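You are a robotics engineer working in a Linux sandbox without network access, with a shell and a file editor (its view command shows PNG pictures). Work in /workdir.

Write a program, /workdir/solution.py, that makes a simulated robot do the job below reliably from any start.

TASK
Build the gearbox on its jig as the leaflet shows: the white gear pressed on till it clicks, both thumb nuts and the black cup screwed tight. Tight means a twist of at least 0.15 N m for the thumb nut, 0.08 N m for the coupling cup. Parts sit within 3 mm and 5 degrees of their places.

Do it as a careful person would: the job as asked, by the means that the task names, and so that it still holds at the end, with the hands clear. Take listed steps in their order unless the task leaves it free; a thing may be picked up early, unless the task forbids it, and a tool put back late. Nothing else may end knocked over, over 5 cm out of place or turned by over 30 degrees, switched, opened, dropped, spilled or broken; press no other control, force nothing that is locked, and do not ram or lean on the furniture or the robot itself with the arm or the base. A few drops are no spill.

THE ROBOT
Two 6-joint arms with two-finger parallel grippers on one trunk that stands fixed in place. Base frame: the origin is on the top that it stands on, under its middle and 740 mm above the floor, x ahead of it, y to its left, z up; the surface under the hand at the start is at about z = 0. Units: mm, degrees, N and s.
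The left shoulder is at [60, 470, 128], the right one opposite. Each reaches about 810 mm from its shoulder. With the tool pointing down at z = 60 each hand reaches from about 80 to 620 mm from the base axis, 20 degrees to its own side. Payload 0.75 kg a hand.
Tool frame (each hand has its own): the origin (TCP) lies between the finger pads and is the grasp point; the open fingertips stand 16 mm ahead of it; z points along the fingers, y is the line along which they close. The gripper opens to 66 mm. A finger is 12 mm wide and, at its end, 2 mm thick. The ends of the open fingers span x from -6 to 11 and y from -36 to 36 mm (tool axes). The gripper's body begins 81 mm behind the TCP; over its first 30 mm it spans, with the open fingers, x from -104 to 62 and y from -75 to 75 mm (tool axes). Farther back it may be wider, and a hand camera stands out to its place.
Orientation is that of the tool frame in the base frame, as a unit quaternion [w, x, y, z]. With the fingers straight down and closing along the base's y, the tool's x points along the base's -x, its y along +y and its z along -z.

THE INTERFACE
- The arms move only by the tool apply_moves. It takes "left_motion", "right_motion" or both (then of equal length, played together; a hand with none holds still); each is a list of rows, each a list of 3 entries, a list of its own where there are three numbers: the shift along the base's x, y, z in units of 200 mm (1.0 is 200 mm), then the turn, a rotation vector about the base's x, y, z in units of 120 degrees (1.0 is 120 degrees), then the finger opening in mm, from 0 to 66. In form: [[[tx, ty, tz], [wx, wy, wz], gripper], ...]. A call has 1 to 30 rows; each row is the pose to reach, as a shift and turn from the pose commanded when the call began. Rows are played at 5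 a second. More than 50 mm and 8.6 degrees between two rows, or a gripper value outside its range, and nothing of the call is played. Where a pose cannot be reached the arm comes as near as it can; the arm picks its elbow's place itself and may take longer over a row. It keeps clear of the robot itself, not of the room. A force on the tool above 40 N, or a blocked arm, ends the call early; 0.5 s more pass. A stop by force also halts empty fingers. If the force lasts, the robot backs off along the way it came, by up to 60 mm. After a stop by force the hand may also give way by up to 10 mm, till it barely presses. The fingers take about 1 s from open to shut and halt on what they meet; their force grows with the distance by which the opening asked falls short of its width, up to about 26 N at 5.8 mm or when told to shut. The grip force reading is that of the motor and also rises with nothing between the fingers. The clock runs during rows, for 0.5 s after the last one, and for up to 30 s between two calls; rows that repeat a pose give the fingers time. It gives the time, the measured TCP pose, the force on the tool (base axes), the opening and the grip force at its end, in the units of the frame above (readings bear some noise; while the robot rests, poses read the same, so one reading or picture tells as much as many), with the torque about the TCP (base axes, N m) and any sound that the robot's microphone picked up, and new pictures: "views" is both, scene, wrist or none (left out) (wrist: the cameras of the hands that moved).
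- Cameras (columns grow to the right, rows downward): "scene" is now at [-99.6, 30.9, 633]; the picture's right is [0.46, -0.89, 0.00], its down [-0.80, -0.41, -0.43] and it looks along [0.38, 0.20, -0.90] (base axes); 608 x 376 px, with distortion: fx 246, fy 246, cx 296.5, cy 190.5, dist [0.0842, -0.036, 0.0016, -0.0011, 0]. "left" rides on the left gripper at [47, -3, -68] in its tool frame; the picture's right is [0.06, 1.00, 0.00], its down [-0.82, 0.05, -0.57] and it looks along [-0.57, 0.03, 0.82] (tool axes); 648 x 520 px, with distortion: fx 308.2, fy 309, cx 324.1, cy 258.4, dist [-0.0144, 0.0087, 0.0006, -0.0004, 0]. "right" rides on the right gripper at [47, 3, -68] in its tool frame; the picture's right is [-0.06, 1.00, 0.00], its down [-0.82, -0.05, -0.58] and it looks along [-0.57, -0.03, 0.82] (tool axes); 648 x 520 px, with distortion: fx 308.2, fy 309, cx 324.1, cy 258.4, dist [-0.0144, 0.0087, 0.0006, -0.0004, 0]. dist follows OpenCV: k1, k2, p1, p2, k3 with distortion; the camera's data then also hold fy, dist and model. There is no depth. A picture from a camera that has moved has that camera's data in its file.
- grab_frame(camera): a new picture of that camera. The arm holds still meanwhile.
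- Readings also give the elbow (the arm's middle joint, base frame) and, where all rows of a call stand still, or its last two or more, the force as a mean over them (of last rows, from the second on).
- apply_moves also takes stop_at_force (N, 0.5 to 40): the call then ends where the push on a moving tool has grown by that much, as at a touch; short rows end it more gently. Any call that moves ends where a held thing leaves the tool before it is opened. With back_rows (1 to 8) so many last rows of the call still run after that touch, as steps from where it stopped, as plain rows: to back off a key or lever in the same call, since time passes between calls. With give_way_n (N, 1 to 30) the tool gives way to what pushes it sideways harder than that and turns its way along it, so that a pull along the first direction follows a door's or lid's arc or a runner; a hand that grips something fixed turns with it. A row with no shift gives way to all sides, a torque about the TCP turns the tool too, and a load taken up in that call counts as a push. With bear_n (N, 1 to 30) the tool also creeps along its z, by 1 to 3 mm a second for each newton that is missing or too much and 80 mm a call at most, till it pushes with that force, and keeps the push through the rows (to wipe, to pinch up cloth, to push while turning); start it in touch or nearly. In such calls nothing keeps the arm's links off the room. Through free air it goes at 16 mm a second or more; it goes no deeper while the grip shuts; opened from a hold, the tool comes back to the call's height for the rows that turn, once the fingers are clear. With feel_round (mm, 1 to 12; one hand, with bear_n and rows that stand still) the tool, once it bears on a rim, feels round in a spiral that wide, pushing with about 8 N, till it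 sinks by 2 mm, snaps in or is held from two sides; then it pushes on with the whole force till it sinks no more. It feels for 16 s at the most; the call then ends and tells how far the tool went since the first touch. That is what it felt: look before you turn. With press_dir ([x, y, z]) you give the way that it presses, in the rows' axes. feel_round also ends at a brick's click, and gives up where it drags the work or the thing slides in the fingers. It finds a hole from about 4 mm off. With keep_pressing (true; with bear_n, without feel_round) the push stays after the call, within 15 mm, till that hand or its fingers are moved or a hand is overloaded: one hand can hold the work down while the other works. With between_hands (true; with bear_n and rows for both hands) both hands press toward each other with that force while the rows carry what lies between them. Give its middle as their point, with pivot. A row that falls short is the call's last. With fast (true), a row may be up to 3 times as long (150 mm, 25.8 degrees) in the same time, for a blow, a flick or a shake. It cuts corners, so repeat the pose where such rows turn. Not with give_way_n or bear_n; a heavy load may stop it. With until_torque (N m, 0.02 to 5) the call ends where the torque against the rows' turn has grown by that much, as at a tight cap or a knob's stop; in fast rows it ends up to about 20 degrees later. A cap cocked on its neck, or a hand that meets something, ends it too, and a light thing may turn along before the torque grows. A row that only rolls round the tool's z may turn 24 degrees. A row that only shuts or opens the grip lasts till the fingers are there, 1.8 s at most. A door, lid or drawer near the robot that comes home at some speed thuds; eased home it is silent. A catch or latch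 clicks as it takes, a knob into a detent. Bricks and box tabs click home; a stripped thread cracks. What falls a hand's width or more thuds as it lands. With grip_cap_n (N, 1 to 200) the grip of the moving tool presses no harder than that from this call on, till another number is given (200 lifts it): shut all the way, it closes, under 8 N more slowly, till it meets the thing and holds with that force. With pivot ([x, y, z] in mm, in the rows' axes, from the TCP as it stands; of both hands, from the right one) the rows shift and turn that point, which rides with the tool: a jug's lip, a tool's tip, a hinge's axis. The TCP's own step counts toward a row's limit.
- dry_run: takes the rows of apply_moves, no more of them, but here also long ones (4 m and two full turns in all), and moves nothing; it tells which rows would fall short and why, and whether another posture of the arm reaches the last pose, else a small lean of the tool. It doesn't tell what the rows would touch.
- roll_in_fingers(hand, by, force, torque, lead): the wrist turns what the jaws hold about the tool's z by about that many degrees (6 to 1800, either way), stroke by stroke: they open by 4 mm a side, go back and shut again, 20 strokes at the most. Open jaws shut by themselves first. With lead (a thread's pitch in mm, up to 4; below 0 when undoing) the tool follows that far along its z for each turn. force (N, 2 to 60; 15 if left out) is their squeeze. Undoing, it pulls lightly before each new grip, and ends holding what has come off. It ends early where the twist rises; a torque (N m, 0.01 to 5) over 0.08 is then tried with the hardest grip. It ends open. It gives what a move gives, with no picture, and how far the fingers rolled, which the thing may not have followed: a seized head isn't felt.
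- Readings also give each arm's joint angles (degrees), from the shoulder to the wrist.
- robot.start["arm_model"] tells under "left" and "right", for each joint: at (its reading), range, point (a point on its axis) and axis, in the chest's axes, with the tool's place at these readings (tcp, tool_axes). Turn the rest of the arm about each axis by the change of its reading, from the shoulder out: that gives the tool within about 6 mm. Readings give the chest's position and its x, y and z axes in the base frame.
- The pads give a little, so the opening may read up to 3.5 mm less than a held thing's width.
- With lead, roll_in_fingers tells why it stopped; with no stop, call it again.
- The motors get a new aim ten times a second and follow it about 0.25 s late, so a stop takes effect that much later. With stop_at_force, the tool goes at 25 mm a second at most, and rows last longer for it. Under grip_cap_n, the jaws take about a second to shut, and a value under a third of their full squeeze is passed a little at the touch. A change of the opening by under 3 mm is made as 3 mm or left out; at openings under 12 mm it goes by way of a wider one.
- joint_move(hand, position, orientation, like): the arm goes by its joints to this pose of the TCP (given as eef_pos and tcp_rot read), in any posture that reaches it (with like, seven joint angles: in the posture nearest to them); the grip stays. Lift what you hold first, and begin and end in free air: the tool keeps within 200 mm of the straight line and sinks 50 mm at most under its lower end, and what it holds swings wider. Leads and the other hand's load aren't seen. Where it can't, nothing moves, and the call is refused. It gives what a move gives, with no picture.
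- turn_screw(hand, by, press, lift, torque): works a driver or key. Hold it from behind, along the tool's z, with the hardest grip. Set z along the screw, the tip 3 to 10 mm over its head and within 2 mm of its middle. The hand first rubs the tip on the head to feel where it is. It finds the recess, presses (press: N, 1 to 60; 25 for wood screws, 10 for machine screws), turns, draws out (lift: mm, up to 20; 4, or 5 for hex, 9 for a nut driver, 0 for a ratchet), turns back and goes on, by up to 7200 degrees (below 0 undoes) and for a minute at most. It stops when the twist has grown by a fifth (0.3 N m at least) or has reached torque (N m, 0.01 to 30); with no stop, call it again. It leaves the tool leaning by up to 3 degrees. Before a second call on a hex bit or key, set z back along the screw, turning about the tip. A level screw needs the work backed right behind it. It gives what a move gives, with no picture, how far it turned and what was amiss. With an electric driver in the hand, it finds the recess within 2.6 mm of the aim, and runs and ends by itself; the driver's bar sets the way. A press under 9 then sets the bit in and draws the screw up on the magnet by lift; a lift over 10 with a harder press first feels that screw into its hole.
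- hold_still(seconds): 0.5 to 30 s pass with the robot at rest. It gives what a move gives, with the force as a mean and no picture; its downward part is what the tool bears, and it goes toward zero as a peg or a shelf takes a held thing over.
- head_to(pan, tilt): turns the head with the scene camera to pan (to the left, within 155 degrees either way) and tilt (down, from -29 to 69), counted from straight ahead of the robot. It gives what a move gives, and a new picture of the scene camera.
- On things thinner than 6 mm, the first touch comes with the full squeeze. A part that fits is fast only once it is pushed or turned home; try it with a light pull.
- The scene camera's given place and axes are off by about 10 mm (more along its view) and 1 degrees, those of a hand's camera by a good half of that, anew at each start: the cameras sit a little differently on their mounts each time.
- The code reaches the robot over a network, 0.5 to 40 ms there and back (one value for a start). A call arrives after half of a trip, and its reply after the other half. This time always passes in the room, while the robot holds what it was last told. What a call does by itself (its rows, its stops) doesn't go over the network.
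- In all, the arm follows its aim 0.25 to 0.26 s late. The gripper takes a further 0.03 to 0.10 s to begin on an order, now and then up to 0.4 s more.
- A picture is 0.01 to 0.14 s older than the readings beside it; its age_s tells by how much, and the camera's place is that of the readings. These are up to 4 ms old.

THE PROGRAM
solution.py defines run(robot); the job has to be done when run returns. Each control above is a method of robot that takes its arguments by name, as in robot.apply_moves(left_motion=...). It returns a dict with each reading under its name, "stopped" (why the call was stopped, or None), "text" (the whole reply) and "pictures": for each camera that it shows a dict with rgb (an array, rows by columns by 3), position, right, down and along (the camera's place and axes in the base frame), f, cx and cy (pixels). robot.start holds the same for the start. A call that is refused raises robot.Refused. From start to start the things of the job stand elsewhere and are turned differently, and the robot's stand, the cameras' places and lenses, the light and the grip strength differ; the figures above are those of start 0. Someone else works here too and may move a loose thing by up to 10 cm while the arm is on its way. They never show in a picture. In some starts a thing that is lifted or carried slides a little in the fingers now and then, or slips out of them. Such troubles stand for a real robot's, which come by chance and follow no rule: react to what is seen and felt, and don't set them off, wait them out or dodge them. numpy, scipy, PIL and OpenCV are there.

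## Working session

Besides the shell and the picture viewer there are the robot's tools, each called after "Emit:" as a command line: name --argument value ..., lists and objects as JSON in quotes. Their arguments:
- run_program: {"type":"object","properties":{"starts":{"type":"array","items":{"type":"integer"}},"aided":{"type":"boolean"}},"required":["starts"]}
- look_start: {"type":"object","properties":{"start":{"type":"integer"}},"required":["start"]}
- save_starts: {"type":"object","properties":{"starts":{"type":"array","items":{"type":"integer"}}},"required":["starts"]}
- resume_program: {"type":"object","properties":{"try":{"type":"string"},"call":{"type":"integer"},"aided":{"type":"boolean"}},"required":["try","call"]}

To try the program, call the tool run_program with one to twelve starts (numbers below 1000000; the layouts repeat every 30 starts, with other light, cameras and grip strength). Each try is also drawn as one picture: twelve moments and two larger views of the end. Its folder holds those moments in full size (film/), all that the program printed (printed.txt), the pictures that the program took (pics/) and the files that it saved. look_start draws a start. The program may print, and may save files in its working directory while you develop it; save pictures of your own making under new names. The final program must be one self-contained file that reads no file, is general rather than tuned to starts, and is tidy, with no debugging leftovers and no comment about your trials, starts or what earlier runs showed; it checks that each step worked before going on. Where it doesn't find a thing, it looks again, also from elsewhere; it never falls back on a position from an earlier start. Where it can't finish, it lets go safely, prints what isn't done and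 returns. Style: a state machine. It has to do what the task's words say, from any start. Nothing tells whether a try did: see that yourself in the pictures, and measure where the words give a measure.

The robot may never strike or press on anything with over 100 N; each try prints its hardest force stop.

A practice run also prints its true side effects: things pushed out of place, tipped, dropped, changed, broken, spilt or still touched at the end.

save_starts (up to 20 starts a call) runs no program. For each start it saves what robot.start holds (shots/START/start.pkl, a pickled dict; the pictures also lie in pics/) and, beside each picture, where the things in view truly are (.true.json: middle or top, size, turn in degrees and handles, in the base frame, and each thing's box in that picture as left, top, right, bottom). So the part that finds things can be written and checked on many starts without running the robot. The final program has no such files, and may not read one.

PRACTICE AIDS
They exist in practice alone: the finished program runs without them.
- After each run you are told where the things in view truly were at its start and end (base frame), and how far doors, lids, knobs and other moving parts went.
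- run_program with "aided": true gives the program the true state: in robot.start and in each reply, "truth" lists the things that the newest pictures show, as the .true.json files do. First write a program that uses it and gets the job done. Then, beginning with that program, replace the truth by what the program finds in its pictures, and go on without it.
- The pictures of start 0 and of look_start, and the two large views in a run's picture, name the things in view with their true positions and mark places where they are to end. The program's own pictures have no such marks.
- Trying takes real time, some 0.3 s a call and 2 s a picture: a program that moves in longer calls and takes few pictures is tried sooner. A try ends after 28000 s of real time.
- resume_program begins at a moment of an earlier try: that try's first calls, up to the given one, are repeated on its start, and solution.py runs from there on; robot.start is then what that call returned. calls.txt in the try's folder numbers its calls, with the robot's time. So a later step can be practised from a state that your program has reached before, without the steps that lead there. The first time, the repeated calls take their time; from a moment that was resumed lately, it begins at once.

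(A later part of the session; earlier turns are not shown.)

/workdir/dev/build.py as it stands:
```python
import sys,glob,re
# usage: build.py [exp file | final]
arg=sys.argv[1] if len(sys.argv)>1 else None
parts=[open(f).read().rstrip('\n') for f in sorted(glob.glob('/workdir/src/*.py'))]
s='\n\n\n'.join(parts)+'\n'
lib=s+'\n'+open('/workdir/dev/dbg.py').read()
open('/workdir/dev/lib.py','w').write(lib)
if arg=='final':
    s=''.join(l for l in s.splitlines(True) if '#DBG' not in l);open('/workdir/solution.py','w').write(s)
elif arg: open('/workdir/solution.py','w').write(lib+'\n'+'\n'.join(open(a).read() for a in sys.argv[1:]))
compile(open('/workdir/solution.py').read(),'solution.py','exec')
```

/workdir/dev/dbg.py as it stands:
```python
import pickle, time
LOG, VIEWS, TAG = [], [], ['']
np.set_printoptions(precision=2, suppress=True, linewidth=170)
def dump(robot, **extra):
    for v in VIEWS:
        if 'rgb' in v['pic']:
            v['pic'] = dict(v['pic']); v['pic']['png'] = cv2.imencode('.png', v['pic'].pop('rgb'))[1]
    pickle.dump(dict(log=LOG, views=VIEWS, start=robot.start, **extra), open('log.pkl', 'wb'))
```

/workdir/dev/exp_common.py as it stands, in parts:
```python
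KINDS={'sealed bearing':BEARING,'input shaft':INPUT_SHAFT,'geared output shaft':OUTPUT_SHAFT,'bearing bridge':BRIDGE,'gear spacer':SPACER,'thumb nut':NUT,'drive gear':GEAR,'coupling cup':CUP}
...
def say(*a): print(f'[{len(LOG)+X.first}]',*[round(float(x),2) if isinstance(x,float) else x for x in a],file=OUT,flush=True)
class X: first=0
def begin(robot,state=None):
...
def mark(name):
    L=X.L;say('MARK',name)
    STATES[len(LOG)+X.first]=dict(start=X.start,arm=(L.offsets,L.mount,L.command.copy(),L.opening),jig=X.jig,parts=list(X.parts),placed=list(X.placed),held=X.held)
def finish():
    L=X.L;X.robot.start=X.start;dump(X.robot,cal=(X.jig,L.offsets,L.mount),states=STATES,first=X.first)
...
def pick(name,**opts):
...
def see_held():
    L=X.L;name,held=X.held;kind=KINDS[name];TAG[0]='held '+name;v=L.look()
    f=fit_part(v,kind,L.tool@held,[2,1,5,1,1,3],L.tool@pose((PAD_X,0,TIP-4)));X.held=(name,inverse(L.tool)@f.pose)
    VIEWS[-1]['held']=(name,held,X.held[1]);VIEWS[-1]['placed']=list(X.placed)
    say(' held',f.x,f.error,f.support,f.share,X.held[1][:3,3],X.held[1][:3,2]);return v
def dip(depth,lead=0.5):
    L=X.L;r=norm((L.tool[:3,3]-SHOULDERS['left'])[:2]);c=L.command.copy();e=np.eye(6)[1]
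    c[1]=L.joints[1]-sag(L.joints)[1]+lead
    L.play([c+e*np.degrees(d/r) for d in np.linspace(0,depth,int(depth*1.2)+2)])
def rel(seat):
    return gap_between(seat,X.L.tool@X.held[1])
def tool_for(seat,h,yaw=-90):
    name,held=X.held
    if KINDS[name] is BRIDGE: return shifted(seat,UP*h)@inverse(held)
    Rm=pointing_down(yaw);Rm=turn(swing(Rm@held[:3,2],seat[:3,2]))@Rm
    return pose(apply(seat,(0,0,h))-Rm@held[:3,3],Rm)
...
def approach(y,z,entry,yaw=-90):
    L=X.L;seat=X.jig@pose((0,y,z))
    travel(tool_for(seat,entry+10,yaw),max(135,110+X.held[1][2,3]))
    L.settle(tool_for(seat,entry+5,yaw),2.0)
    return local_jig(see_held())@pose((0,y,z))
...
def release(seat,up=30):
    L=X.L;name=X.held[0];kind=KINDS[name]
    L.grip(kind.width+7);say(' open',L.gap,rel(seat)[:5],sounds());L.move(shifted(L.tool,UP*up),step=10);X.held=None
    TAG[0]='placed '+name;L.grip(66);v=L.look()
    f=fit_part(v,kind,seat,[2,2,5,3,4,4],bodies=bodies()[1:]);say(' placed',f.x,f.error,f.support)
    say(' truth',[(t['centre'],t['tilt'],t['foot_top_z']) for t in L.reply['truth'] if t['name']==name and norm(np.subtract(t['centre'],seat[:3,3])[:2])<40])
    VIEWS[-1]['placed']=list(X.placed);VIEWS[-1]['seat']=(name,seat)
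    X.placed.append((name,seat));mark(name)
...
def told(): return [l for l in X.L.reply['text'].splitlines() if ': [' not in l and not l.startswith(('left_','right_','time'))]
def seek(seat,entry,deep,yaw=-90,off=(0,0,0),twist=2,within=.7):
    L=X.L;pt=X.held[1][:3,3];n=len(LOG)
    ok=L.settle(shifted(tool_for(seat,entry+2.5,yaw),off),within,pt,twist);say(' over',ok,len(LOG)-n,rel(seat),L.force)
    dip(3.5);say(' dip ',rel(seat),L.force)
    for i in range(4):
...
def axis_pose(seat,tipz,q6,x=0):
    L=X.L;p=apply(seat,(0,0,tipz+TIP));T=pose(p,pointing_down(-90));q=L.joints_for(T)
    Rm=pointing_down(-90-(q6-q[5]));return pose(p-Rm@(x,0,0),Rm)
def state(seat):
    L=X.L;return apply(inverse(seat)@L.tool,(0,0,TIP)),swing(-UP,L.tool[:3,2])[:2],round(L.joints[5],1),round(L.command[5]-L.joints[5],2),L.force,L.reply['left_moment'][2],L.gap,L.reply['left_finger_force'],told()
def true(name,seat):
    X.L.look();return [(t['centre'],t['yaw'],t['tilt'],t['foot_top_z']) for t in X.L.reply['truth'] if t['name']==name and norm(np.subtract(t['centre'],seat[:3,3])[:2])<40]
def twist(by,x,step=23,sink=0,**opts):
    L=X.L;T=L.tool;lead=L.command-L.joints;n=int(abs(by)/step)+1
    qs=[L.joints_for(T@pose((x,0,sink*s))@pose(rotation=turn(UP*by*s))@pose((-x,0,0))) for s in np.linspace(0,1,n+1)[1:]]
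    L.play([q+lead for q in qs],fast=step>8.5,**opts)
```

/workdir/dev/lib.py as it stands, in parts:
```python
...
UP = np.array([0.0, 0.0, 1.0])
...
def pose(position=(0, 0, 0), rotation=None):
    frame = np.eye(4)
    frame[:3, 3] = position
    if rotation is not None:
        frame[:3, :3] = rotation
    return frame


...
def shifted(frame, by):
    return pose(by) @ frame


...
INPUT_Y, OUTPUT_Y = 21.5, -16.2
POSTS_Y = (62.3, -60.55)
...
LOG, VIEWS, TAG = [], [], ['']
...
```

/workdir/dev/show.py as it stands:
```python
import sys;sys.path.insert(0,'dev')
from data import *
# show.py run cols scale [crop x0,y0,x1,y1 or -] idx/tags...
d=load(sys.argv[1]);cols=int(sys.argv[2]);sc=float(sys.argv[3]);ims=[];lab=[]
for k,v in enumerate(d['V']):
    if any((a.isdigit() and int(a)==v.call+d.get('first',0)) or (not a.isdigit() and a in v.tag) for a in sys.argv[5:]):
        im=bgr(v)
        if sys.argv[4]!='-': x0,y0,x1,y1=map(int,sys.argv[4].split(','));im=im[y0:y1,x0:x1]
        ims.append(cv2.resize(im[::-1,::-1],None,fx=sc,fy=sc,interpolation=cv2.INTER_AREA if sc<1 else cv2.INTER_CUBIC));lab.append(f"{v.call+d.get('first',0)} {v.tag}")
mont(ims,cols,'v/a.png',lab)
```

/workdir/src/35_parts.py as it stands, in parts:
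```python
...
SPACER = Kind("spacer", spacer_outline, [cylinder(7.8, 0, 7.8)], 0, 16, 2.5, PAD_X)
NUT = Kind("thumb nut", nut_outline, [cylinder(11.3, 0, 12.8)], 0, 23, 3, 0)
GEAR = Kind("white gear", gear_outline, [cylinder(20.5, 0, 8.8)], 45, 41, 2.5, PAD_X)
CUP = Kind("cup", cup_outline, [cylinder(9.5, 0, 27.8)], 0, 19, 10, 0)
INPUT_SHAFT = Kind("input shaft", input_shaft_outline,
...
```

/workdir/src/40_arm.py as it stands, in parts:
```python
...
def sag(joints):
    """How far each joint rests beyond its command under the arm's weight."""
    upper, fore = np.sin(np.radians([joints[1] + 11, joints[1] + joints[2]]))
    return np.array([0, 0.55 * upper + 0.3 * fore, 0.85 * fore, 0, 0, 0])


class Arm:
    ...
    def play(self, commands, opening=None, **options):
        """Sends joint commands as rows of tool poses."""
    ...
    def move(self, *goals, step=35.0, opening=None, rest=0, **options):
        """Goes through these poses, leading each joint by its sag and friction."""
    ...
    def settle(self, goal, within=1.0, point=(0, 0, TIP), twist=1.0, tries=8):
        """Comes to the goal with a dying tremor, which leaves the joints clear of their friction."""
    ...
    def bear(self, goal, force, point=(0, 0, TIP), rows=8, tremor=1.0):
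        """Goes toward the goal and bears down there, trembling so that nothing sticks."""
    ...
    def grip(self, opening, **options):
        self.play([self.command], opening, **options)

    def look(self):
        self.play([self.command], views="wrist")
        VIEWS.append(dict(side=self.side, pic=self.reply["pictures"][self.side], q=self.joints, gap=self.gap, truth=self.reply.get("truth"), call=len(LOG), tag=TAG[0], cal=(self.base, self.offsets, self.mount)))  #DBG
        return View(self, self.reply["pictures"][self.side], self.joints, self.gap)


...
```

```bash
cd /workdir && cat runs/019_start23/out.txt | cut -c1-270
```

```text
[294] [([335.0, 210.0, 61.0], 77.0, 0, [55.0, 68.0])]
[295] 0 set  [-0.92  2.59  3.66] [ 0.03 -0.16] -149.8 0.01 [ 6.8 -6.7 -1.1] -0.02 30.8 0.0 []
[296]   grip [-0.72  2.78  3.66] [ 0.02 -0.16] -149.8 -0.01 [ 0.7 -0.6  0.2] 0.05 22.4 28.0 []
[297]   roll [-1.84  0.27  2.79] [0.19 0.02] 149.3 0.4 [ 9.2 -8.8  0.1] 0.05 22.6 28.5 []
[298] [([335.0, 210.0, 60.0], 160.0, 0, [54.0, 67.0])]
[302] 1 set  [-1.13  3.39  3.57] [-0.16  0.35] -149.3 -0.21 [-0.9  1.1 -2.3] 0.05 30.6 0.0 []
[303]   grip [-0.83  3.47  3.55] [-0.19  0.31] -149.3 -0.23 [ 3.1 -3.5 -0.1] -0.02 22.4 28.1 []
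[304]   roll [-0.37  3.43  3.46] [-0.06  0.13] -143.2 0.0 [ 2.3 -1.7  0.7] -0.07 22.8 27.6 ['stopped in row 2 (left hand): the torque grew by the amount asked; the commanded pose is now the measured one']
[305] [([335.0, 210.0, 60.0], 160.0, 0, [54.0, 67.0])]
[309] 0 set  [ 2.65 -2.58  2.94] [-0.15 -0.07] -0.4 0.2 [ 3.2 -2.4  0.5] -0.01 31.4 0.0 []
[310]   grip [ 2.65 -2.57  2.85] [-0.14 -0.06] -0.4 0.2 [-0.6  0.1 -0.5] 0.03 22.6 27.8 []
[311]   roll [ 2.56 -2.69  2.94] [-0.17 -0.08] 2.9 0.85 [ 5.6 -3.8 -0.3] 0.07 22.4 27.8 []
[312]   roll [ 2.34 -2.79  2.85] [-0.2  -0.01] 6.3 1.46 [ 2.7 -3.5  0.3] 0.14 22.4 27.8 []
[313]   roll [ 2.23 -2.9   2.84] [-0.22  0.02] 9.4 2.35 [ 2.3 -2.7  0.4] 0.41 22.4 27.9 []
[314]   roll [ 2.04 -3.28  3.03] [-0.21 -0.01] 13.3 2.34 [ 6.5 -5.8  1.6] 0.33 22.6 28.0 []
[315]   roll [ 1.84 -3.37  2.94] [-0.24 -0.04] 17.6 2.07 [ 3.4 -3.6 -0.6] 0.35 23.0 27.7 []
[316]   roll [ 1.66 -3.54  2.94] [-0.2  -0.06] 22.0 1.64 [ 2.7 -1.3  0. ] 0.16 23.0 28.0 []
[317] [([335.0, 210.0, 60.0], 159.0, 0, [54.0, 67.0])]
[320] 1 set  [ 2.42 -2.09  2.66] [ 0.03 -0.23] -0.2 0.05 [ 1.1 -0.2 -2.5] -0.02 31.0 0.0 []
[321]   grip [ 2.23 -2.09  2.67] [ 0.03 -0.22] -0.2 0.05 [-0.7 -0.3  0.2] 0.04 22.6 27.9 []
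[322]   roll [ 2.08 -2.2   2.66] [ 0.   -0.14] 3.0 0.78 [-0.7  0.1  0.2] 0.04 22.4 27.8 []
[323]   roll [ 1.78 -1.88  2.77] [ 0.07 -0.08] 6.3 1.46 [-1.4  0.4 -0.3] 0.13 22.4 27.2 []
[324]   roll [ 1.51 -1.83  2.78] [-0.02  0.08] 10.1 1.59 [-4.6  3.5  0.7] 0.29 22.4 28.1 []
[325]   roll [ 1.51 -2.15  2.87] [-0.09  0.1 ] 13.6 2.12 [ 1.7 -1.8  0.7] 0.36 22.6 27.9 []
[326]   roll [ 1.43 -2.22  2.87] [-0.02  0.06] 17.8 1.86 [ 1.2 -1.   0.4] 0.32 22.8 28.4 []
[327]   roll [ 1.24 -2.31  2.86] [-0.03  0.02] 22.2 1.42 [ 0.1 -1.2 -0.6] 0.2 23.0 28.3 []
[328] [([335.0, 210.0, 60.0], 158.0, 0, [54.0, 67.0])]
[331] 2 set  [ 1.98 -2.58  2.44] [-0.21 -0.11] -0.0 0.01 [ 2.3 -2.2 -1.5] 0.04 31.0 0.1 []
[332]   grip [ 2.08 -2.26  2.34] [-0.18 -0.14] -0.0 0.01 [ 4.7 -2.7  0.3] 0.03 22.6 28.1 []
[333]   roll [ 1.96 -2.37  2.34] [-0.19 -0.1 ] 3.6 0.37 [-0.3  0.4 -0.2] 0.02 22.4 27.9 []
[334]   roll [ 1.86 -2.47  2.34] [-0.2  -0.09] 6.8 1.1 [-0.2  1.2 -0.5] 0.13 22.4 28.4 []
[335]   roll [ 1.74 -2.6   2.33] [-0.28 -0.04] 10.3 1.62 [ 0.8 -1.   0.5] 0.22 22.4 27.2 []
[336]   roll [ 1.54 -2.8   2.33] [-0.3  -0.02] 13.5 2.37 [ 6.3 -6.2  2.1] 0.41 22.4 27.9 []
[337]   roll [ 1.71 -2.72  2.33] [-0.33  0.02] 18.2 1.64 [ 5.2 -4.1  0.2] 0.27 22.8 27.4 []
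[338]   roll [ 1.43 -2.57  2.35] [-0.18 -0.  ] 22.5 1.29 [ 0.1 -0.7 -0.7] 0.21 23.0 28.0 []
[339] [([335.0, 210.0, 60.0], 157.0, 0, [54.0, 67.0])]
[342] MARK nut1
```

```bash
cd /workdir && sed -i 's/0, 23, 3, 0)/0, 23, 3, PAD_X)/; s/0, 19, 10, 0)/0, 19, 10, PAD_X)/' src/35_parts.py && cat >> dev/exp_common.py <<'EOF'
def screw(seat,pitch,torque,name,strokes=12):
    L=X.L;kind=KINDS[name];z=rel(seat)[2]-1;TAG[0]='screw'
    for k in range(strokes):
        if k:
            L.grip(kind.width+7);twist(-155-L.joints[5],3)
            if L.reply['stopped']: say('  back',*state(seat))
            L.settle(axis_pose(seat,max(z,0)+kind.tips_at,-155,3),1.2,twist=5);L.grip(0)
        a=L.joints[5];twist(155-a,3,sink=pitch*(155-a)/360,until_torque=torque);z-=pitch*(L.joints[5]-a)/360;say('  roll',*state(seat));stop=L.reply['stopped']
        say(z,true(name,seat))
        if stop: break
    if L.joints[5]>120: L.grip(kind.width+7);twist(-90,3);L.grip(0)
    for i in range(8):
        twist(4,3,8);say('  fine',*state(seat)[2:])
    say(true(name,seat))
    L.grip(kind.width+7);L.move(shifted(L.tool,UP*45),step=8);L.grip(66);X.held=None;X.placed.append((name,seat));TAG[0]='placed '+name;L.look();mark(name)
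EOF
cat > dev/exp4.py <<'EOF'
def run(robot):
    try:
        begin(robot,('/workdir/runs/019_start23/log.pkl',342));L=X.L
        pick('thumb nut');seat=approach(POSTS_Y[0]+.3,54,14.3,yaw=0);mark('hover')
        seek(seat,14.3,9,yaw=0);screw(seat,1,.15,'thumb nut')
        for y,entry in((OUTPUT_Y+.5,16),(INPUT_Y+.5,19)):
            pick('sealed bearing');seat=approach(y,54,entry if y<0 else 35);mark('hover')
            if y>0: L.settle(tool_for(seat,37),.7,X.held[1][:3,3],2);dip(6);say(rel(seat))
            seek(seat,entry,entry-6);release(seat,35)
    finally: finish()
EOF
python dev/build.py dev/exp_common.py dev/exp4.py
```

```text
(no output)
```

Emit:
resume_program --try "019_start23" --call 342 --aided true

```text
start 23: the program ran to its end; ended at 898 s after 147 calls; force stops 0; side effects: none; picture: runs/020_start23/film.png
truly, at the start (base frame, mm): sealed bearing middle [446.0, 98.0, 4.0], turned 91.0 degrees; sealed bearing middle [306.0, 471.0, 4.0], turned -13.0 degrees; sealed bearing middle [318.0, 424.0, 4.0], turned 6.0 degrees; sealed bearing middle [412.0, 181.0, 4.0], turned -100.0 degrees; input shaft middle [410.0, 495.0, 43.0], turned -90.0 degrees; geared output shaft middle [327.0, 583.0, 29.0], turned 146.0 degrees; bearing bridge middle [185.0, 107.0, 6.0], turned -126.0 degrees; gear spacer middle [449.0, 246.0, 4.0], turned -157.0 degrees; thumb nut middle [407.0, 253.0, 7.0], turned -98.0 degrees; thumb nut middle [407.0, 33.0, 7.0], turned 109.0 degrees; drive gear middle [217.0, 274.0, 5.0], turned -17.0 degrees; coupling cup middle [378.0, 133.0, 14.0], turned -24.0 degrees; car leaflet middle [626.0, -420.0, 133.0], turned -90.0 degrees; yellow-ringed slick tyre middle [425.0, -256.0, 24.0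], turned -90.0 degrees; engine cowl middle [335.0, -260.0, 18.0], turned -90.0 degrees; gearbox leaflet middle [611.0, 301.0, 133.0], turned -92.0 degrees
truly, at the end (base frame, mm): sealed bearing middle [313.0, 500.0, 4.0], turned 7.0 degrees; sealed bearing middle [335.0, 292.0, 58.0], turned -159.0 degrees; input shaft middle [335.0, 292.0, 51.0], turned 174.0 degrees; geared output shaft middle [335.0, 254.0, 42.0], turned 38.0 degrees; bearing bridge middle [335.0, 271.0, 52.0], turned -90.0 degrees; gear spacer middle [449.0, 246.0, 4.0], turned -157.0 degrees; thumb nut middle [335.0, 210.0, 60.0], turned 157.0 degrees; thumb nut middle [335.0, 332.0, 60.0], turned 131.0 degrees; drive gear middle [217.0, 274.0, 5.0], turned -17.0 degrees; coupling cup middle [378.0, 133.0, 14.0], turned -24.0 degrees; gearbox leaflet middle [611.0, 301.0, 133.0], turned -92.0 degrees; engine cowl middle [335.0, -260.0, 18.0], turned -90.0 degrees; yellow-ringed slick tyre middle [425.0, -256.0, 24.0], turned -90.0 degrees; car leaflet middle [626.0, -420.0, 133.0], turned -90.0 degrees; front aerofoil middle [239.0, -215.0, 8.0], turned -90.0 degrees; left side pod middle [321.0, -175.0, 12.0], turned -90.0 degrees
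```

```bash
cd /workdir && cat runs/020_start23/out.txt | cut -c1-170; python dev/show.py 020_start23 5 0.45 - placed held
```

```text
[344] pick thumb nut [398.68  34.65   0.  ] -52.12 [ 0.62 -0.37 -0.  ] 0.69
[355]  settled False [ 0.17 -0.31 -1.11 -0.06  0.04  0.1 ]
[357]  gap 22.8 27.8 [-5.01 -4.06 -0.24 -0.24 -0.03 -0.51]
[359]  held [-0.06  0.09 -0.   -1.2   0.01 -0.44] [0.13 0.06 5.   0.18 0.64 0.73] 0.69 1.0 [ 3.49  0.09 15.92] [ 0. -0. -1.]
[362]  held [ 0.55 -0.06 -0.   -0.62  0.03  0.61] [0.13 0.07 5.   0.19 0.59 0.72] 0.82 1.0 [ 4.09  0.02 15.3 ] [-0.01 -0.   -1.  ]
[362]  jig [-0.77 -0.33  0.42  0.03  0.15  0.  ] [0.03 0.06 0.16 0.13 0.12 0.04] 0.96 123
[362] MARK hover
[364]  over True 2 [  -0.14   -0.65   16.33   -0.35    0.02 -108.77] [ 3.9 -1.9 -1.9]
[365]  dip  [  -1.17   -0.18   14.54   -0.64    0.56 -108.77] [-1.7  2.1  2.8]
[366]  scr  False [   0.95   -0.53   13.32   -0.29    0.06 -108.8 ] [2.1 0.2 7. ] []
[367]  scr  False [   0.07   -0.34    6.16   -0.39    0.1  -108.9 ] [1.3 0.8 6.8] []
[368]   roll [-3.04 -0.22  5.3 ] [-0.   -0.55] 153.9 0.59 [ 0.9 -0.5 10.9] -0.01 22.6 28.4 []
[369] 4.66 [([335.0, 332.0, 66.0], -24.0, 0, [59.0, 73.0])]
[376]   roll [-2.66 -0.03  6.51] [0.11 0.14] 154.2 0.41 [ 6.7 -3.1  2. ] 0.04 22.4 27.7 []
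[377] 3.8 [([335.0, 332.0, 65.0], 28.0, 0, [59.0, 72.0])]
[382]   roll [-2.38 -0.16  6.11] [0.08 0.23] 154.3 -0.01 [ 5.  -3.5  2.8] 0.05 22.4 28.1 []
[383] 2.94 [([335.0, 332.0, 64.0], 86.0, 0, [58.0, 71.0])]
[389]   roll [-3.2  -0.33  5.24] [0.09 0.33] 154.1 0.4 [ 6.6 -2.   1.5] 0.11 22.8 28.0 []
[390] 2.09 [([335.0, 332.0, 63.0], 138.0, 0, [57.0, 70.0])]
[396]   roll [-2.77  0.06  3.67] [0.37 0.32] 154.0 0.62 [ 4.1 -2.   0.3] 0.0 22.8 28.1 []
[397] 1.23 [([335.0, 332.0, 63.0], -172.0, 0, [56.0, 69.0])]
[402]   roll [-3.61 -0.05  3.27] [0.35 0.42] 154.1 0.42 [ 2.1 -2.3  1.8] 0.01 22.4 28.1 []
[403] 0.37 [([335.0, 332.0, 62.0], -122.0, 0, [55.0, 68.0])]
[408]   roll [-2.92  0.05  2.68] [0.34 0.4 ] 153.9 0.58 [ 6.5 -4.3  1. ] -0.03 22.4 28.3 []
[409] -0.49 [([335.0, 332.0, 61.0], -63.0, 0, [54.0, 67.0])]
[414]   roll [ 1.63 -1.72  2.43] [-0.05  0.04] 21.3 0.0 [ 5.5 -1.   2. ] -0.17 22.6 27.8 ['stopped in row 9 (left hand): the torque grew by the amount asked; the commande
[415] -0.98 [([335.0, 332.0, 60.0], 132.0, 0, [54.0, 67.0])]
[416]   fine 22.3 3.03 [-1.  -0.3  0.2] 0.19 22.4 28.5 []
[417]   fine 25.9 3.37 [-1.2  0.1 -0.8] 0.31 22.6 28.0 []
[418]   fine 29.9 3.36 [ 1.2 -0.6  1.2] 0.35 22.8 28.0 []
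[419]   fine 33.7 3.52 [ 1.1 -0.1  1.6] 0.32 23.0 28.4 []
[420]   fine 38.3 2.88 [ 1.9 -0.5  2.1] 0.22 23.0 28.4 []
[421]   fine 42.3 2.85 [ 1.5 -0.3  2.2] 0.19 22.8 27.3 []
[422]   fine 47.0 2.12 [-3.3  1.5 -1. ] -0.01 22.6 28.3 []
[423]   fine 50.3 2.8 [-4.   1.1 -0.6] 0.09 22.4 28.0 []
[424] [([335.0, 332.0, 60.0], 131.0, 0, [54.0, 67.0])]
[428] MARK thumb nut
[430] pick sealed bearing [309.08 425.51   0.  ] -10.13 [0. 0. 0.] 0.0
[438]  settled True [ 0.28 -0.48 -0.15  0.04  0.01  0.36]
[440]  gap 0.0 21.6 [-0.1   0.01  0.11 -0.02  0.04 -0.35]
[442]  held [0. 0. 0. 0. 0. 0.] [2. 1. 5. 1. 1. 3.] 0.0 0.23 [ 3.24  0.   17.96] [ 0.  0. -1.]
[446]  held [ 0.13  0.02 -0.    0.01  0.   -0.04] [0.55 0.76 5.   0.98 1.   2.96] 0.17 0.23 [ 3.37  0.02 17.98] [ 0.  0. -1.]
[446]  jig [-0.01  0.27  0.08 -0.05 -0.   -0.02] [0.04 0.11 0.15 0.14 0.15 0.08] 0.8 76
[446] MARK hover
[449]  over True 3 [-0.09  0.16 18.41  0.1  -0.22 15.93] [ 3.2 -1.9 -0.6]
[450]  dip  [-0.28 -0.89 16.21 -0.01  0.05 15.91] [-3.4  2.2  2.1]
[451]  scr  False [ 2.53 -0.98 14.   -0.52 -0.46 16.15] [ 1.4 -0.7  5.2] []
[452]  scr  True [ 2.54 -1.12 13.97 -0.62 -0.49 16.08] [ 1.2 -1.5  6.3] []
[453]  scr  True [ 2.86 -1.35 14.05 -0.71 -0.57 16.17] [ 0.8 -1.9  7.9] []
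[454]  scr  True [ 2.14 -0.98 14.09 -0.51 -0.47 16.08] [ 1.8 -1.5  3.5] []
[455]  open 33.1 [ 2.52 -0.91 14.16 -0.59 -0.48] []
[458]  placed [-2.46 -1.05  0.   -0.97  2.84 -2.89] [0.39 0.89 5.   1.8  2.98 3.4 ] 0.25
[458]  truth []
[458] MARK sealed bearing
[460] pick sealed bearing [403.46 182.65   0.  ] -24.92 [-0.78 -0.02 -0.  ] 1.0
[471]  settled True [ 0.01 -0.02 -0.22  0.1  -0.02  0.12]
[473]  gap 25.1 28.3 [-0.31 -0.2   0.09 -0.03  0.07  0.01]
[475]  held [-0.27 -0.03 -0.   -0.4   0.18 -1.88] [0.23 0.05 5.   0.35 0.66 0.79] 0.9 1.0 [ 2.32 -0.05 17.47] [ 0.03  0.   -1.  ]
[479]  held [ 0.17 -0.02 -0.   -0.28  0.08  0.19] [0.19 0.04 5.   0.29 0.6  0.69] 0.99 1.0 [ 2.51 -0.08 17.2 ] [ 0.03  0.01 -1.  ]
[479]  jig [ 0.1   0.18  0.19 -0.2   0.02 -0.  ] [0.04 0.09 0.13 0.08 0.06 0.04] 0.96 113
[479] MARK hover
[482] [  0.17   0.15  31.98   0.09   0.5  -74.87]
[483]  over True 1 [ -0.27   0.67  20.86  -0.05  -0.29 -74.93] [ 0.4 -0.9 -1.1]
[484]  dip  [ -0.9    1.03  18.15  -0.12   0.25 -75.04] [-3.5  2.4  2. ]
[485]  scr  False [  2.3    0.41  12.    -0.16  -0.15 -74.81] [ 1.  -0.3  3.3] []
[486]  open 33.1 [ 1.76 -0.42 12.01 -0.04 -0.15] []
[489]  placed [-0.49 -0.1  -0.    0.23 -0.85  0.04] [0.2  0.41 5.   0.57 1.79 1.48] 0.98
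[489]  truth [([335.0, 292.0, 58.0], 0, [54.0, 62.0])]
[489] MARK sealed bearing
```

View /workdir/v/a.png

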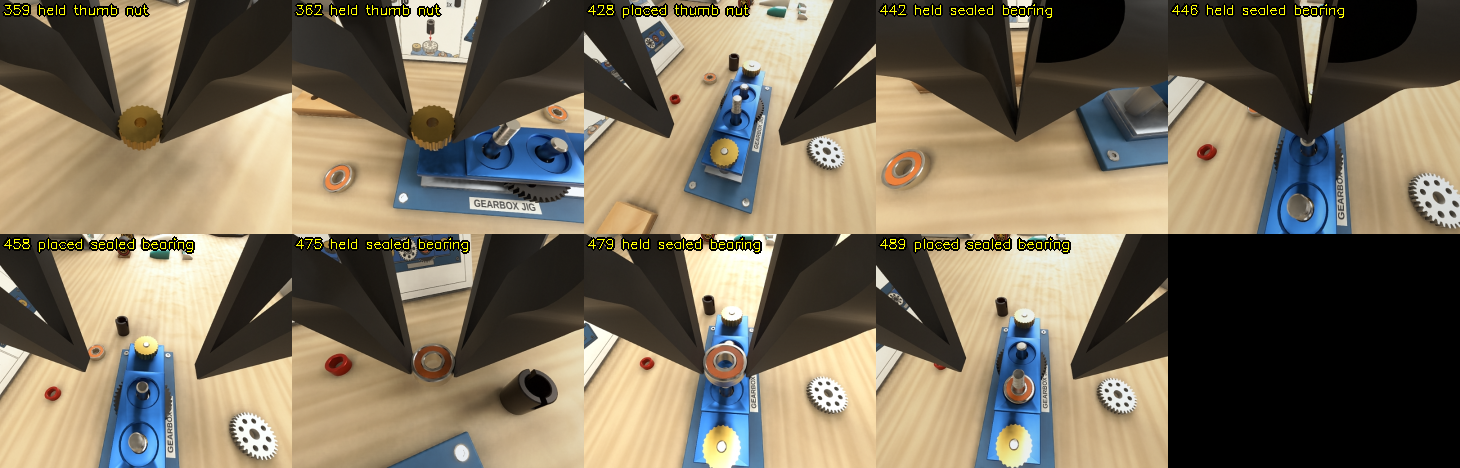

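```bash
cd /workdir && cat > dev/exp4.py <<'EOF'
def run(robot):
    try:
        begin(robot,('/workdir/runs/020_start23/log.pkl',489));L=X.L
        X.parts.append(('sealed bearing',pose((304,501.5,0))));X.placed.pop(-2)
        pick('sealed bearing');seat=approach(OUTPUT_Y+.5,54,16);seek(seat,16,10);release(seat,35)
        pick('gear spacer');seat=approach(INPUT_Y+.5,62,27)
        L.settle(tool_for(seat,29),.7,X.held[1][:3,3],2);dip(6);say(rel(seat));seek(seat,11,5);release(seat,35)
        pick('drive gear');seat=approach(INPUT_Y+.5,70,19);mark('hover')
        L.settle(tool_for(seat,21),.7,X.held[1][:3,3],2);dip(6);say(rel(seat))
        L.settle(tool_for(seat,7),.7,X.held[1][:3,3],2);mark('gear on')
        for f in(1,3,6,10,15,20):
            L.bear(tool_for(seat,2),f,X.held[1][:3,3]);say(f,rel(seat),L.force,told());say(true('drive gear',seat))
        see_held();L.bear(tool_for(seat,1),0,X.held[1][:3,3]);release(seat,35)
    finally: finish()
EOF
python dev/build.py dev/exp_common.py dev/exp4.py
```

```text
(no output)
```

Emit:
resume_program --try "020_start23" --call 489 --aided true

```text
start 23: the program ran to its end; ended at 1094 s after 103 calls; force stops 0; side effects: none; picture: runs/021_start23/film.png
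truly, at the start (base frame, mm): sealed bearing middle [446.0, 98.0, 4.0], turned 91.0 degrees; sealed bearing middle [306.0, 471.0, 4.0], turned -13.0 degrees; sealed bearing middle [318.0, 424.0, 4.0], turned 6.0 degrees; sealed bearing middle [412.0, 181.0, 4.0], turned -100.0 degrees; input shaft middle [410.0, 495.0, 43.0], turned -90.0 degrees; geared output shaft middle [327.0, 583.0, 29.0], turned 146.0 degrees; bearing bridge middle [185.0, 107.0, 6.0], turned -126.0 degrees; gear spacer middle [449.0, 246.0, 4.0], turned -157.0 degrees; thumb nut middle [407.0, 253.0, 7.0], turned -98.0 degrees; thumb nut middle [407.0, 33.0, 7.0], turned 109.0 degrees; drive gear middle [217.0, 274.0, 5.0], turned -17.0 degrees; coupling cup middle [378.0, 133.0, 14.0], turned -24.0 degrees; car leaflet middle [626.0, -420.0, 133.0], turned -90.0 degrees; yellow-ringed slick tyre middle [425.0, -256.0, 24.0], turned -90.0 degrees; engine cowl middle [335.0, -260.0, 18.0], turned -90.0 degrees; gearbox leaflet middle [611.0, 301.0, 133.0], turned -92.0 degrees
truly, at the end (base frame, mm): sealed bearing middle [335.0, 254.0, 60.0], turned -90.0 degrees; sealed bearing middle [335.0, 292.0, 58.0], turned -161.0 degrees; input shaft middle [335.0, 292.0, 51.0], turned -177.0 degrees; geared output shaft middle [335.0, 254.0, 42.0], turned 38.0 degrees; bearing bridge middle [335.0, 271.0, 52.0], turned -90.0 degrees; thumb nut middle [335.0, 210.0, 60.0], turned 158.0 degrees; thumb nut middle [335.0, 332.0, 60.0], turned 131.0 degrees; drive gear middle [335.0, 292.0, 76.0], turned -55.0 degrees; coupling cup middle [378.0, 133.0, 14.0], turned -24.0 degrees; gearbox leaflet middle [611.0, 301.0, 133.0], turned -92.0 degrees; engine cowl middle [335.0, -260.0, 18.0],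 turned -90.0 degrees; yellow-ringed slick tyre middle [425.0, -256.0, 24.0], turned -90.0 degrees; car leaflet middle [626.0, -420.0, 133.0], turned -90.0 degrees; front aerofoil middle [239.0, -215.0, 8.0], turned -90.0 degrees; left side pod middle [321.0, -175.0, 12.0], turned -90.0 degrees; red-ringed slick tyre middle [425.0, -180.0, 24.0], turned -90.0 degrees
truly, parts that move: spares box right back ear turns from 90 (shut) to 0 (open) degrees: 0 at the start, 0 to 0 on the way, 0 at the end; spares box right lid wing turns from 90 (shut) to 0 (open) degrees: 0 at the start, 0 to 0 on the way, 0 at the end; spares box right side turns from 90 (shut) to 0 (open) degrees: 0 at the start, 0 to 0 on the way, 0 at the end
```

```bash
cd /workdir && cat runs/021_start23/out.txt | cut -c1-170; python dev/show.py 021_start23 5 0.45 - placed held
```

```text
[491] pick sealed bearing [304.  501.5   0. ] 7.36 [-2.17 -0.1  -0.  ] 1.0
[495]  settled True [-0.01 -0.15 -0.47  0.06  0.02  0.21]
[497]  gap 25.1 27.3 [ 0.19 -0.09  0.    0.01 -0.01  0.03]
[499]  held [-0.01 -0.07  0.    0.3  -0.06 -1.  ] [0.23 0.05 5.   0.36 0.63 0.79] 0.97 1.0 [ 3.04 -0.06 17.83] [ 0.02  0.   -1.  ]
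[502]  held [-0.08 -0.02  0.    0.02  0.06 -0.43] [0.19 0.04 5.   0.3  0.62 0.73] 0.97 1.0 [ 2.91 -0.09 17.85] [ 0.02  0.   -1.  ]
[502]  jig [ 0.01  0.14 -0.01 -0.07  0.03  0.06] [0.04 0.1  0.12 0.13 0.1  0.08] 0.81 84
[505]  over True 3 [ -0.14  -0.17  18.17   0.18  -0.14 -97.75] [ 2.1 -0.9 -2.4]
[506]  dip  [ -0.32  -0.36  16.03   0.05   0.08 -97.73] [-1.5  1.6  2. ]
[507]  scr  False [  2.16  -0.33  10.47   0.17  -0.73 -97.46] [ 0.6 -0.8  4. ] []
[508]  scr  True [  1.42  -1.11   4.6    0.22  -0.75 -97.93] [-3.3  3.2  3.2] []
[509]  open 33.1 [ 1.27 -1.01  3.92  0.14 -0.63] []
[512]  placed [ 0.33  0.26 -0.    2.82  0.01 -2.54] [0.15 0.3  5.   0.45 1.12 1.13] 0.96
[512]  truth [([335.0, 254.0, 60.0], 3, [55.0, 65.0]), ([335.0, 292.0, 58.0], 0, [54.0, 62.0])]
[512] MARK sealed bearing
[514] pick gear spacer [440.36 247.71   0.  ] -30.3 [-0.19  0.24  0.  ] 0.81
[524]  settled True [-0.3   0.61 -0.43  0.05  0.07 -0.05]
[526]  gap 15.0 27.7 [ 0.39 -0.29  0.09 -0.06 -0.12 -0.01]
[528]  held [-0.6  -0.03  0.    0.41 -0.2   0.79] [0.19 0.08 5.   0.29 0.92 1.89] 0.61 0.87 [ 2.42 -0.01 18.07] [-0.01 -0.   -1.  ]
[532]  held [ 0.17  0.09 -0.   -0.18  0.3  -0.98] [0.17 0.07 5.   0.29 0.76 0.8 ] 0.67 0.85 [ 2.47  0.05 17.88] [ 0.  0. -1.]
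[532]  jig [ 0.16 -0.18 -0.07 -0.12  0.01  0.05] [0.05 0.11 0.14 0.08 0.08 0.06] 0.92 103
[540] [  -0.03   -0.16   23.77   -0.6     0.5  -126.74]
[543]  over True 3 [  -0.37   -0.03   13.84   -0.07   -0.38 -127.04] [-0.3 -0.6 -2. ]
[544]  dip  [  -0.64    0.43    9.89   -0.37    0.44 -126.54] [-7.6  5.5 -1. ]
[545]  scr  False [   0.65   -1.16    3.86   -0.08    0.15 -126.43] [-4.4  3.4  2.2] []
[546]  open 23.0 [ 2.03 -1.57  4.    0.15 -0.26] []
[549]  placed [ 0.54 -1.76  0.    0.6  -0.32 -2.17] [0.16 0.33 5.   1.19 3.45 1.54] 0.6
[549]  truth [([335.0, 292.0, 66.0], 0, [62.0, 70.0])]
[549] MARK gear spacer
[551] pick drive gear [208.31 275.35   0.  ] -52.69 [  0.18  -0.05 -14.79] 0.94
[557]  settled True [ 0.34  0.26 -0.26  0.08 -0.07  0.15]
[559]  gap 40.5 28.1 [-0.31 -0.6   0.   -0.12  0.06 -0.01]
[561]  held [ 0.58 -0.09  7.22 -1.64  0.27 -0.85] [0.13 0.04 0.19 0.21 0.41 0.45] 0.97 1.0 [ 3.79 -0.12 16.11] [ 0.01  0.   -1.  ]
[564]  held [ 0.05 -0.    0.01 -0.12 -0.02  0.24] [0.14 0.04 0.19 0.19 0.4  0.43] 0.98 1.0 [ 3.85 -0.12 15.99] [ 0.01  0.   -1.  ]
[564]  jig [-0.23 -0.15  0.19 -0.22  0.09  0.03] [0.04 0.09 0.14 0.08 0.07 0.04] 0.93 108
[564] MARK hover
[566] [-0.5   0.94 15.36  1.2   0.72 80.28]
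[574] MARK gear on
[575] 1 [ 1.76 -0.42  5.26 -0.57  0.04 80.58] [ 7.6 -5.4  6.1] []
[576] [([336.0, 291.0, 78.0], -54.0, 1, [74.0, 83.0])]
[577] 3 [-0.84  0.66  3.27 -0.1   0.21 80.6 ] [0.  0.5 0.9] []
[578] [([334.0, 292.0, 76.0], -54.0, 0, [72.0, 81.0])]
[579] 6 [-0.84  0.37  2.86 -0.06  0.21 80.57] [2.1 0.1 6.5] []
[580] [([334.0, 291.0, 76.0], -54.0, 0, [71.0, 81.0])]
[581] 10 [-0.58  0.46  2.67 -0.07  0.26 80.75] [ 2.8 -1.6 11.6] []
[582] [([334.0, 292.0, 76.0], -54.0, 0, [71.0, 80.0])]
[583] 15 [-0.72  0.49  2.54 -0.11  0.39 80.68] [ 6.9 -4.4 17.1] []
[584] [([334.0, 292.0, 76.0], -54.0, 0, [71.0, 80.0])]
[585] 20 [-1.14  0.58  2.34 -0.11  0.5  80.71] [ 4.3 -2.7 18. ] []
[586] [([334.0, 292.0, 76.0], -54.0, 0, [71.0, 80.0])]
[587]  held [ 0.03  0.    0.09 -0.05 -0.07  0.15] [0.14 0.04 0.19 0.2  0.41 0.44] 0.88 1.0 [ 3.89 -0.11 15.94] [ 0.01  0.   -1.  ]
[589]  open 47.5 [-0.17  0.6   2.89 -0.19  0.21] []
[592]  placed [-0.22  0.54 -9.54  2.78 -0.12 -0.02] [0.12 0.25 0.24 0.39 0.8  0.78] 0.99
[592]  truth [([335.0, 292.0, 76.0], 0, [72.0, 81.0])]
[592] MARK drive gear
```

View /workdir/v/a.png

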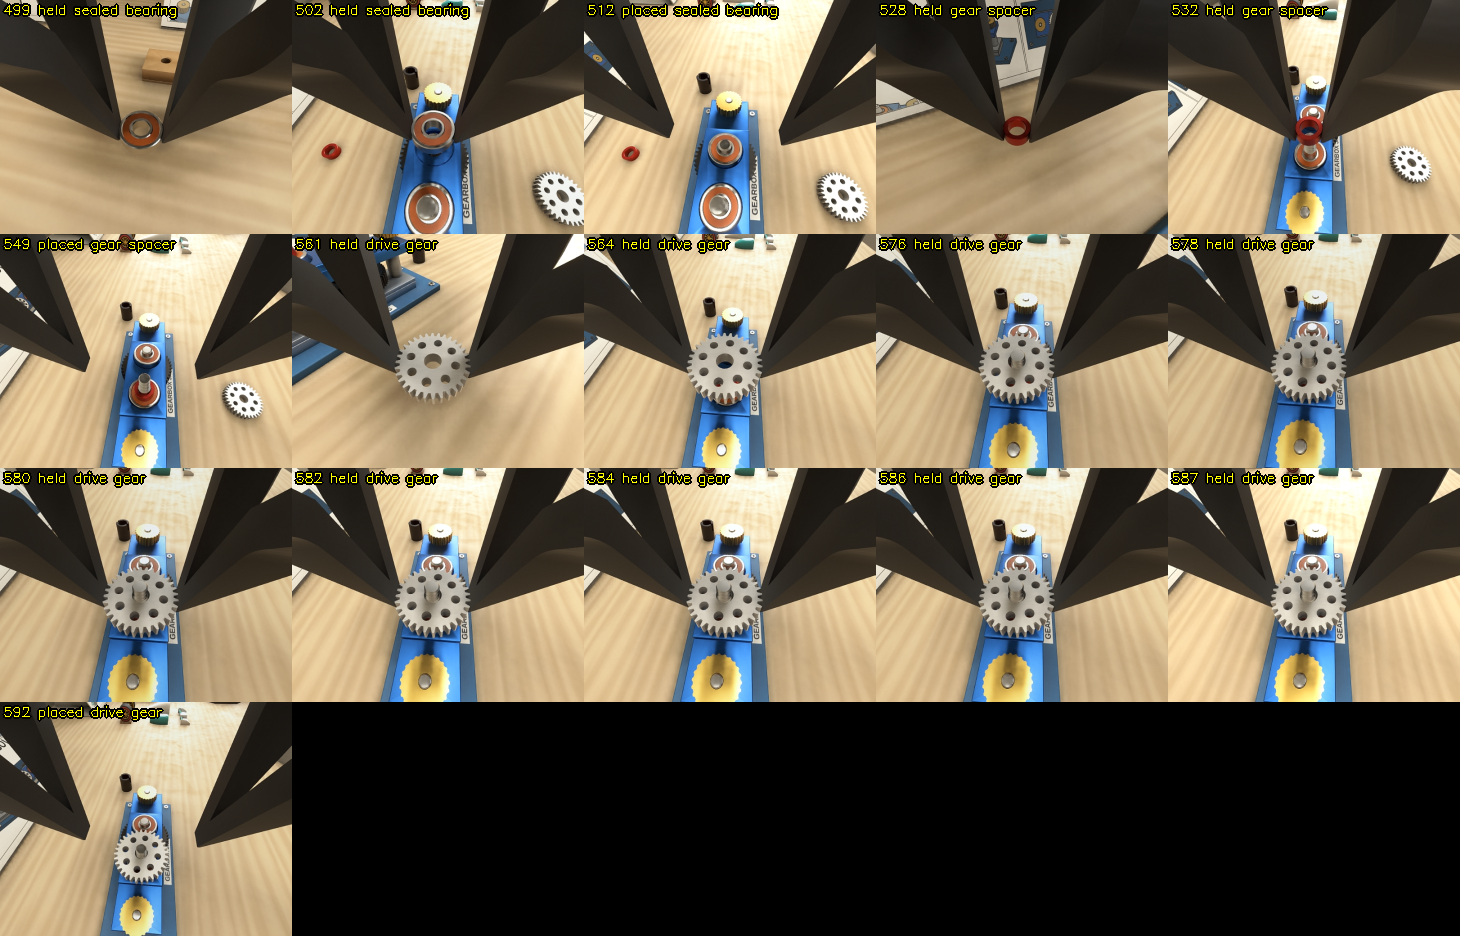

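```bash
cd /workdir && python dev/show.py 021_start23 3 2.2 220,120,430,320 502 561 549 576 586 592; cat > dev/exp4.py <<'EOF'
def run(robot):
    try:
        begin(robot,('/workdir/runs/021_start23/log.pkl',574));L=X.L;seat=X.jig@pose((-.3,INPUT_Y+.5,70))
        for f in(3,15,22,26,30,34):
            L.bear(tool_for(seat,2),f,X.held[1][:3,3]);say(f,rel(seat),L.force,told());say(true('drive gear',seat))
        see_held();L.bear(tool_for(seat,1),0,X.held[1][:3,3]);say(true('drive gear',seat))
        L.play([L.command]*15,bear_n=28);L.command=L.joints-sag(L.joints);say(rel(seat),L.force,told());say(true('drive gear',seat),L.force)
        release(seat,35)
    finally: finish()
EOF
python dev/build.py dev/exp_common.py dev/exp4.py
```

```text
(no output)
```

View /workdir/v/a.png

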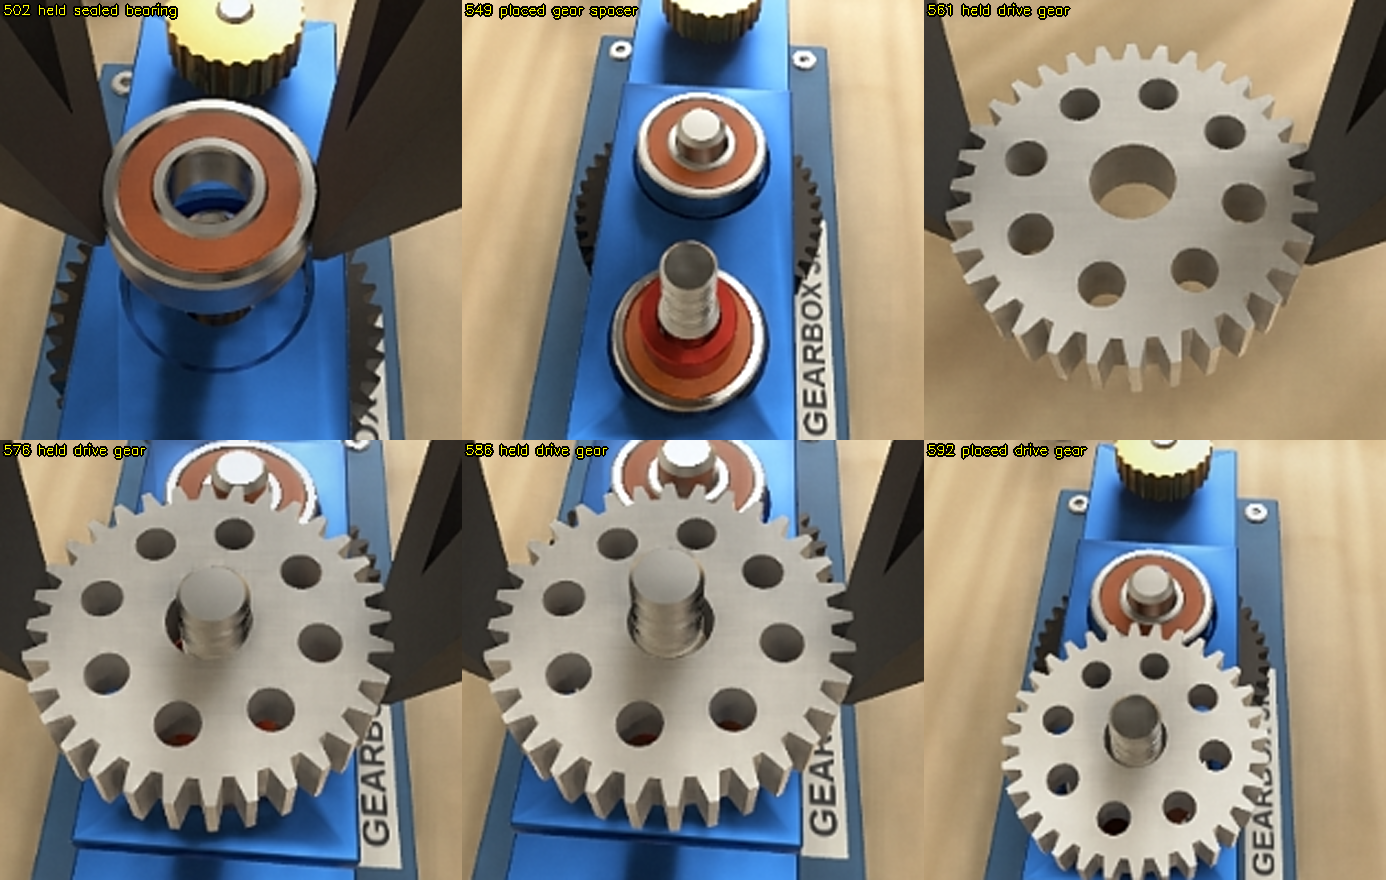

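Emit:
resume_program --try "021_start23" --call 574 --aided true

```text
start 23: the program ran to its end; ended at 1099 s after 21 calls; force stops 1, the hardest at 43 N; side effects: none; picture: runs/022_start23/film.png
truly, at the start (base frame, mm): sealed bearing middle [446.0, 98.0, 4.0], turned 91.0 degrees; sealed bearing middle [306.0, 471.0, 4.0], turned -13.0 degrees; sealed bearing middle [318.0, 424.0, 4.0], turned 6.0 degrees; sealed bearing middle [412.0, 181.0, 4.0], turned -100.0 degrees; input shaft middle [410.0, 495.0, 43.0], turned -90.0 degrees; geared output shaft middle [327.0, 583.0, 29.0], turned 146.0 degrees; bearing bridge middle [185.0, 107.0, 6.0], turned -126.0 degrees; gear spacer middle [449.0, 246.0, 4.0], turned -157.0 degrees; thumb nut middle [407.0, 253.0, 7.0], turned -98.0 degrees; thumb nut middle [407.0, 33.0, 7.0], turned 109.0 degrees; drive gear middle [217.0, 274.0, 5.0], turned -17.0 degrees; coupling cup middle [378.0, 133.0, 14.0], turned -24.0 degrees; car leaflet middle [626.0, -420.0, 133.0], turned -90.0 degrees; yellow-ringed slick tyre middle [425.0, -256.0, 24.0], turned -90.0 degrees; engine cowl middle [335.0, -260.0, 18.0], turned -90.0 degrees; gearbox leaflet middle [611.0, 301.0, 133.0], turned -92.0 degrees
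truly, at the end (base frame, mm): sealed bearing middle [312.0, 500.0, 4.0], turned 8.0 degrees; sealed bearing middle [335.0, 292.0, 58.0], turned -153.0 degrees; input shaft middle [335.0, 292.0, 51.0], turned 175.0 degrees; geared output shaft middle [335.0, 254.0, 42.0], turned 38.0 degrees; bearing bridge middle [335.0, 271.0, 52.0], turned -90.0 degrees; gear spacer middle [449.0, 246.0, 4.0], turned -157.0 degrees; thumb nut middle [335.0, 210.0, 60.0], turned 157.0 degrees; thumb nut middle [335.0, 332.0, 60.0], turned 131.0 degrees; drive gear middle [217.0, 274.0, 5.0], turned -17.0 degrees; coupling cup middle [378.0, 133.0, 14.0], turned -24.0 degrees; gearbox leaflet middle [611.0, 301.0, 133.0], turned -92.0 degrees; engine cowl middle [335.0, -260.0, 18.0], turned -90.0 degrees; yellow-ringed slick tyre middle [425.0, -256.0, 24.0], turned -90.0 degrees; car leaflet middle [626.0, -420.0, 133.0], turned -90.0 degrees; front aerofoil middle [239.0, -215.0, 8.0], turned -90.0 degrees; left side pod middle [321.0, -175.0, 12.0], turned -90.0 degrees
truly, parts that move: spares box right back ear turns from 90 (shut) to 0 (open) degrees: 0 at the start, 0 to 0 on the way, 0 at the end; spares box right lid wing turns from 90 (shut) to 0 (open) degrees: 0 at the start, 0 to 0 on the way, 0 at the end
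```

```bash
cd /workdir && cat runs/022_start23/out.txt | cut -c1-270
```

```text
[575] 3 [-4.46  0.4  22.81  0.42 -0.85 81.03] [ 4.7 -4.4  2.4] []
[576] []
[577] 15 [-9.47  1.37 16.24  1.61 -0.25 80.93] [-0.2 -0.8  2.2] []
[578] []
[579] 22 [-13.65   2.79  10.66   2.75   0.34  80.64] [ 1.8 -1.1  2. ] []
[580] []
[581] 26 [-13.78   5.04   6.49   3.39   0.44  81.03] [ 1.6 -0.1 -0.3] []
[582] []
[583] 30 [-16.3    5.82   3.6    3.91   0.67  81.13] [ 1.4 -1.1  0.3] []
[584] []
[585] 34 [-18.96   7.07   1.95   4.61   1.14  81.26] [-0.5 -0.7 -1. ] []
[586] []
[587]  held [-1.21 -0.32  1.61 -0.28 -0.05 -0.48] [0.44 0.11 0.35 0.63 0.92 1.36] 0.34 0.31 [ 2.6  -0.44 15.71] [ 0.02  0.   -1.  ]
[589] []
[590] [  0.18  -1.95  19.56  -2.11  -1.12 104.94] [ 1.1 -2.5  2.2] ['stops so far: 1, the hardest at 43 N', 'stopped in row 6 (left hand): the force on the tool passed its limit at 43 N (the readings are from after the stop); the commanded pose is now the measured one']
[591] [] [ 0.  -1.5  4.8]
[592]  open 47.9 [-0.36 -1.54 19.59 -1.92 -1.08] []
[595]  placed [ 0.84  0.6   0.07 -0.54 -0.14 -1.08] [0.44 0.6  0.98 0.78 2.94 2.83] 0.24
[595]  truth []
[595] MARK drive gear
```

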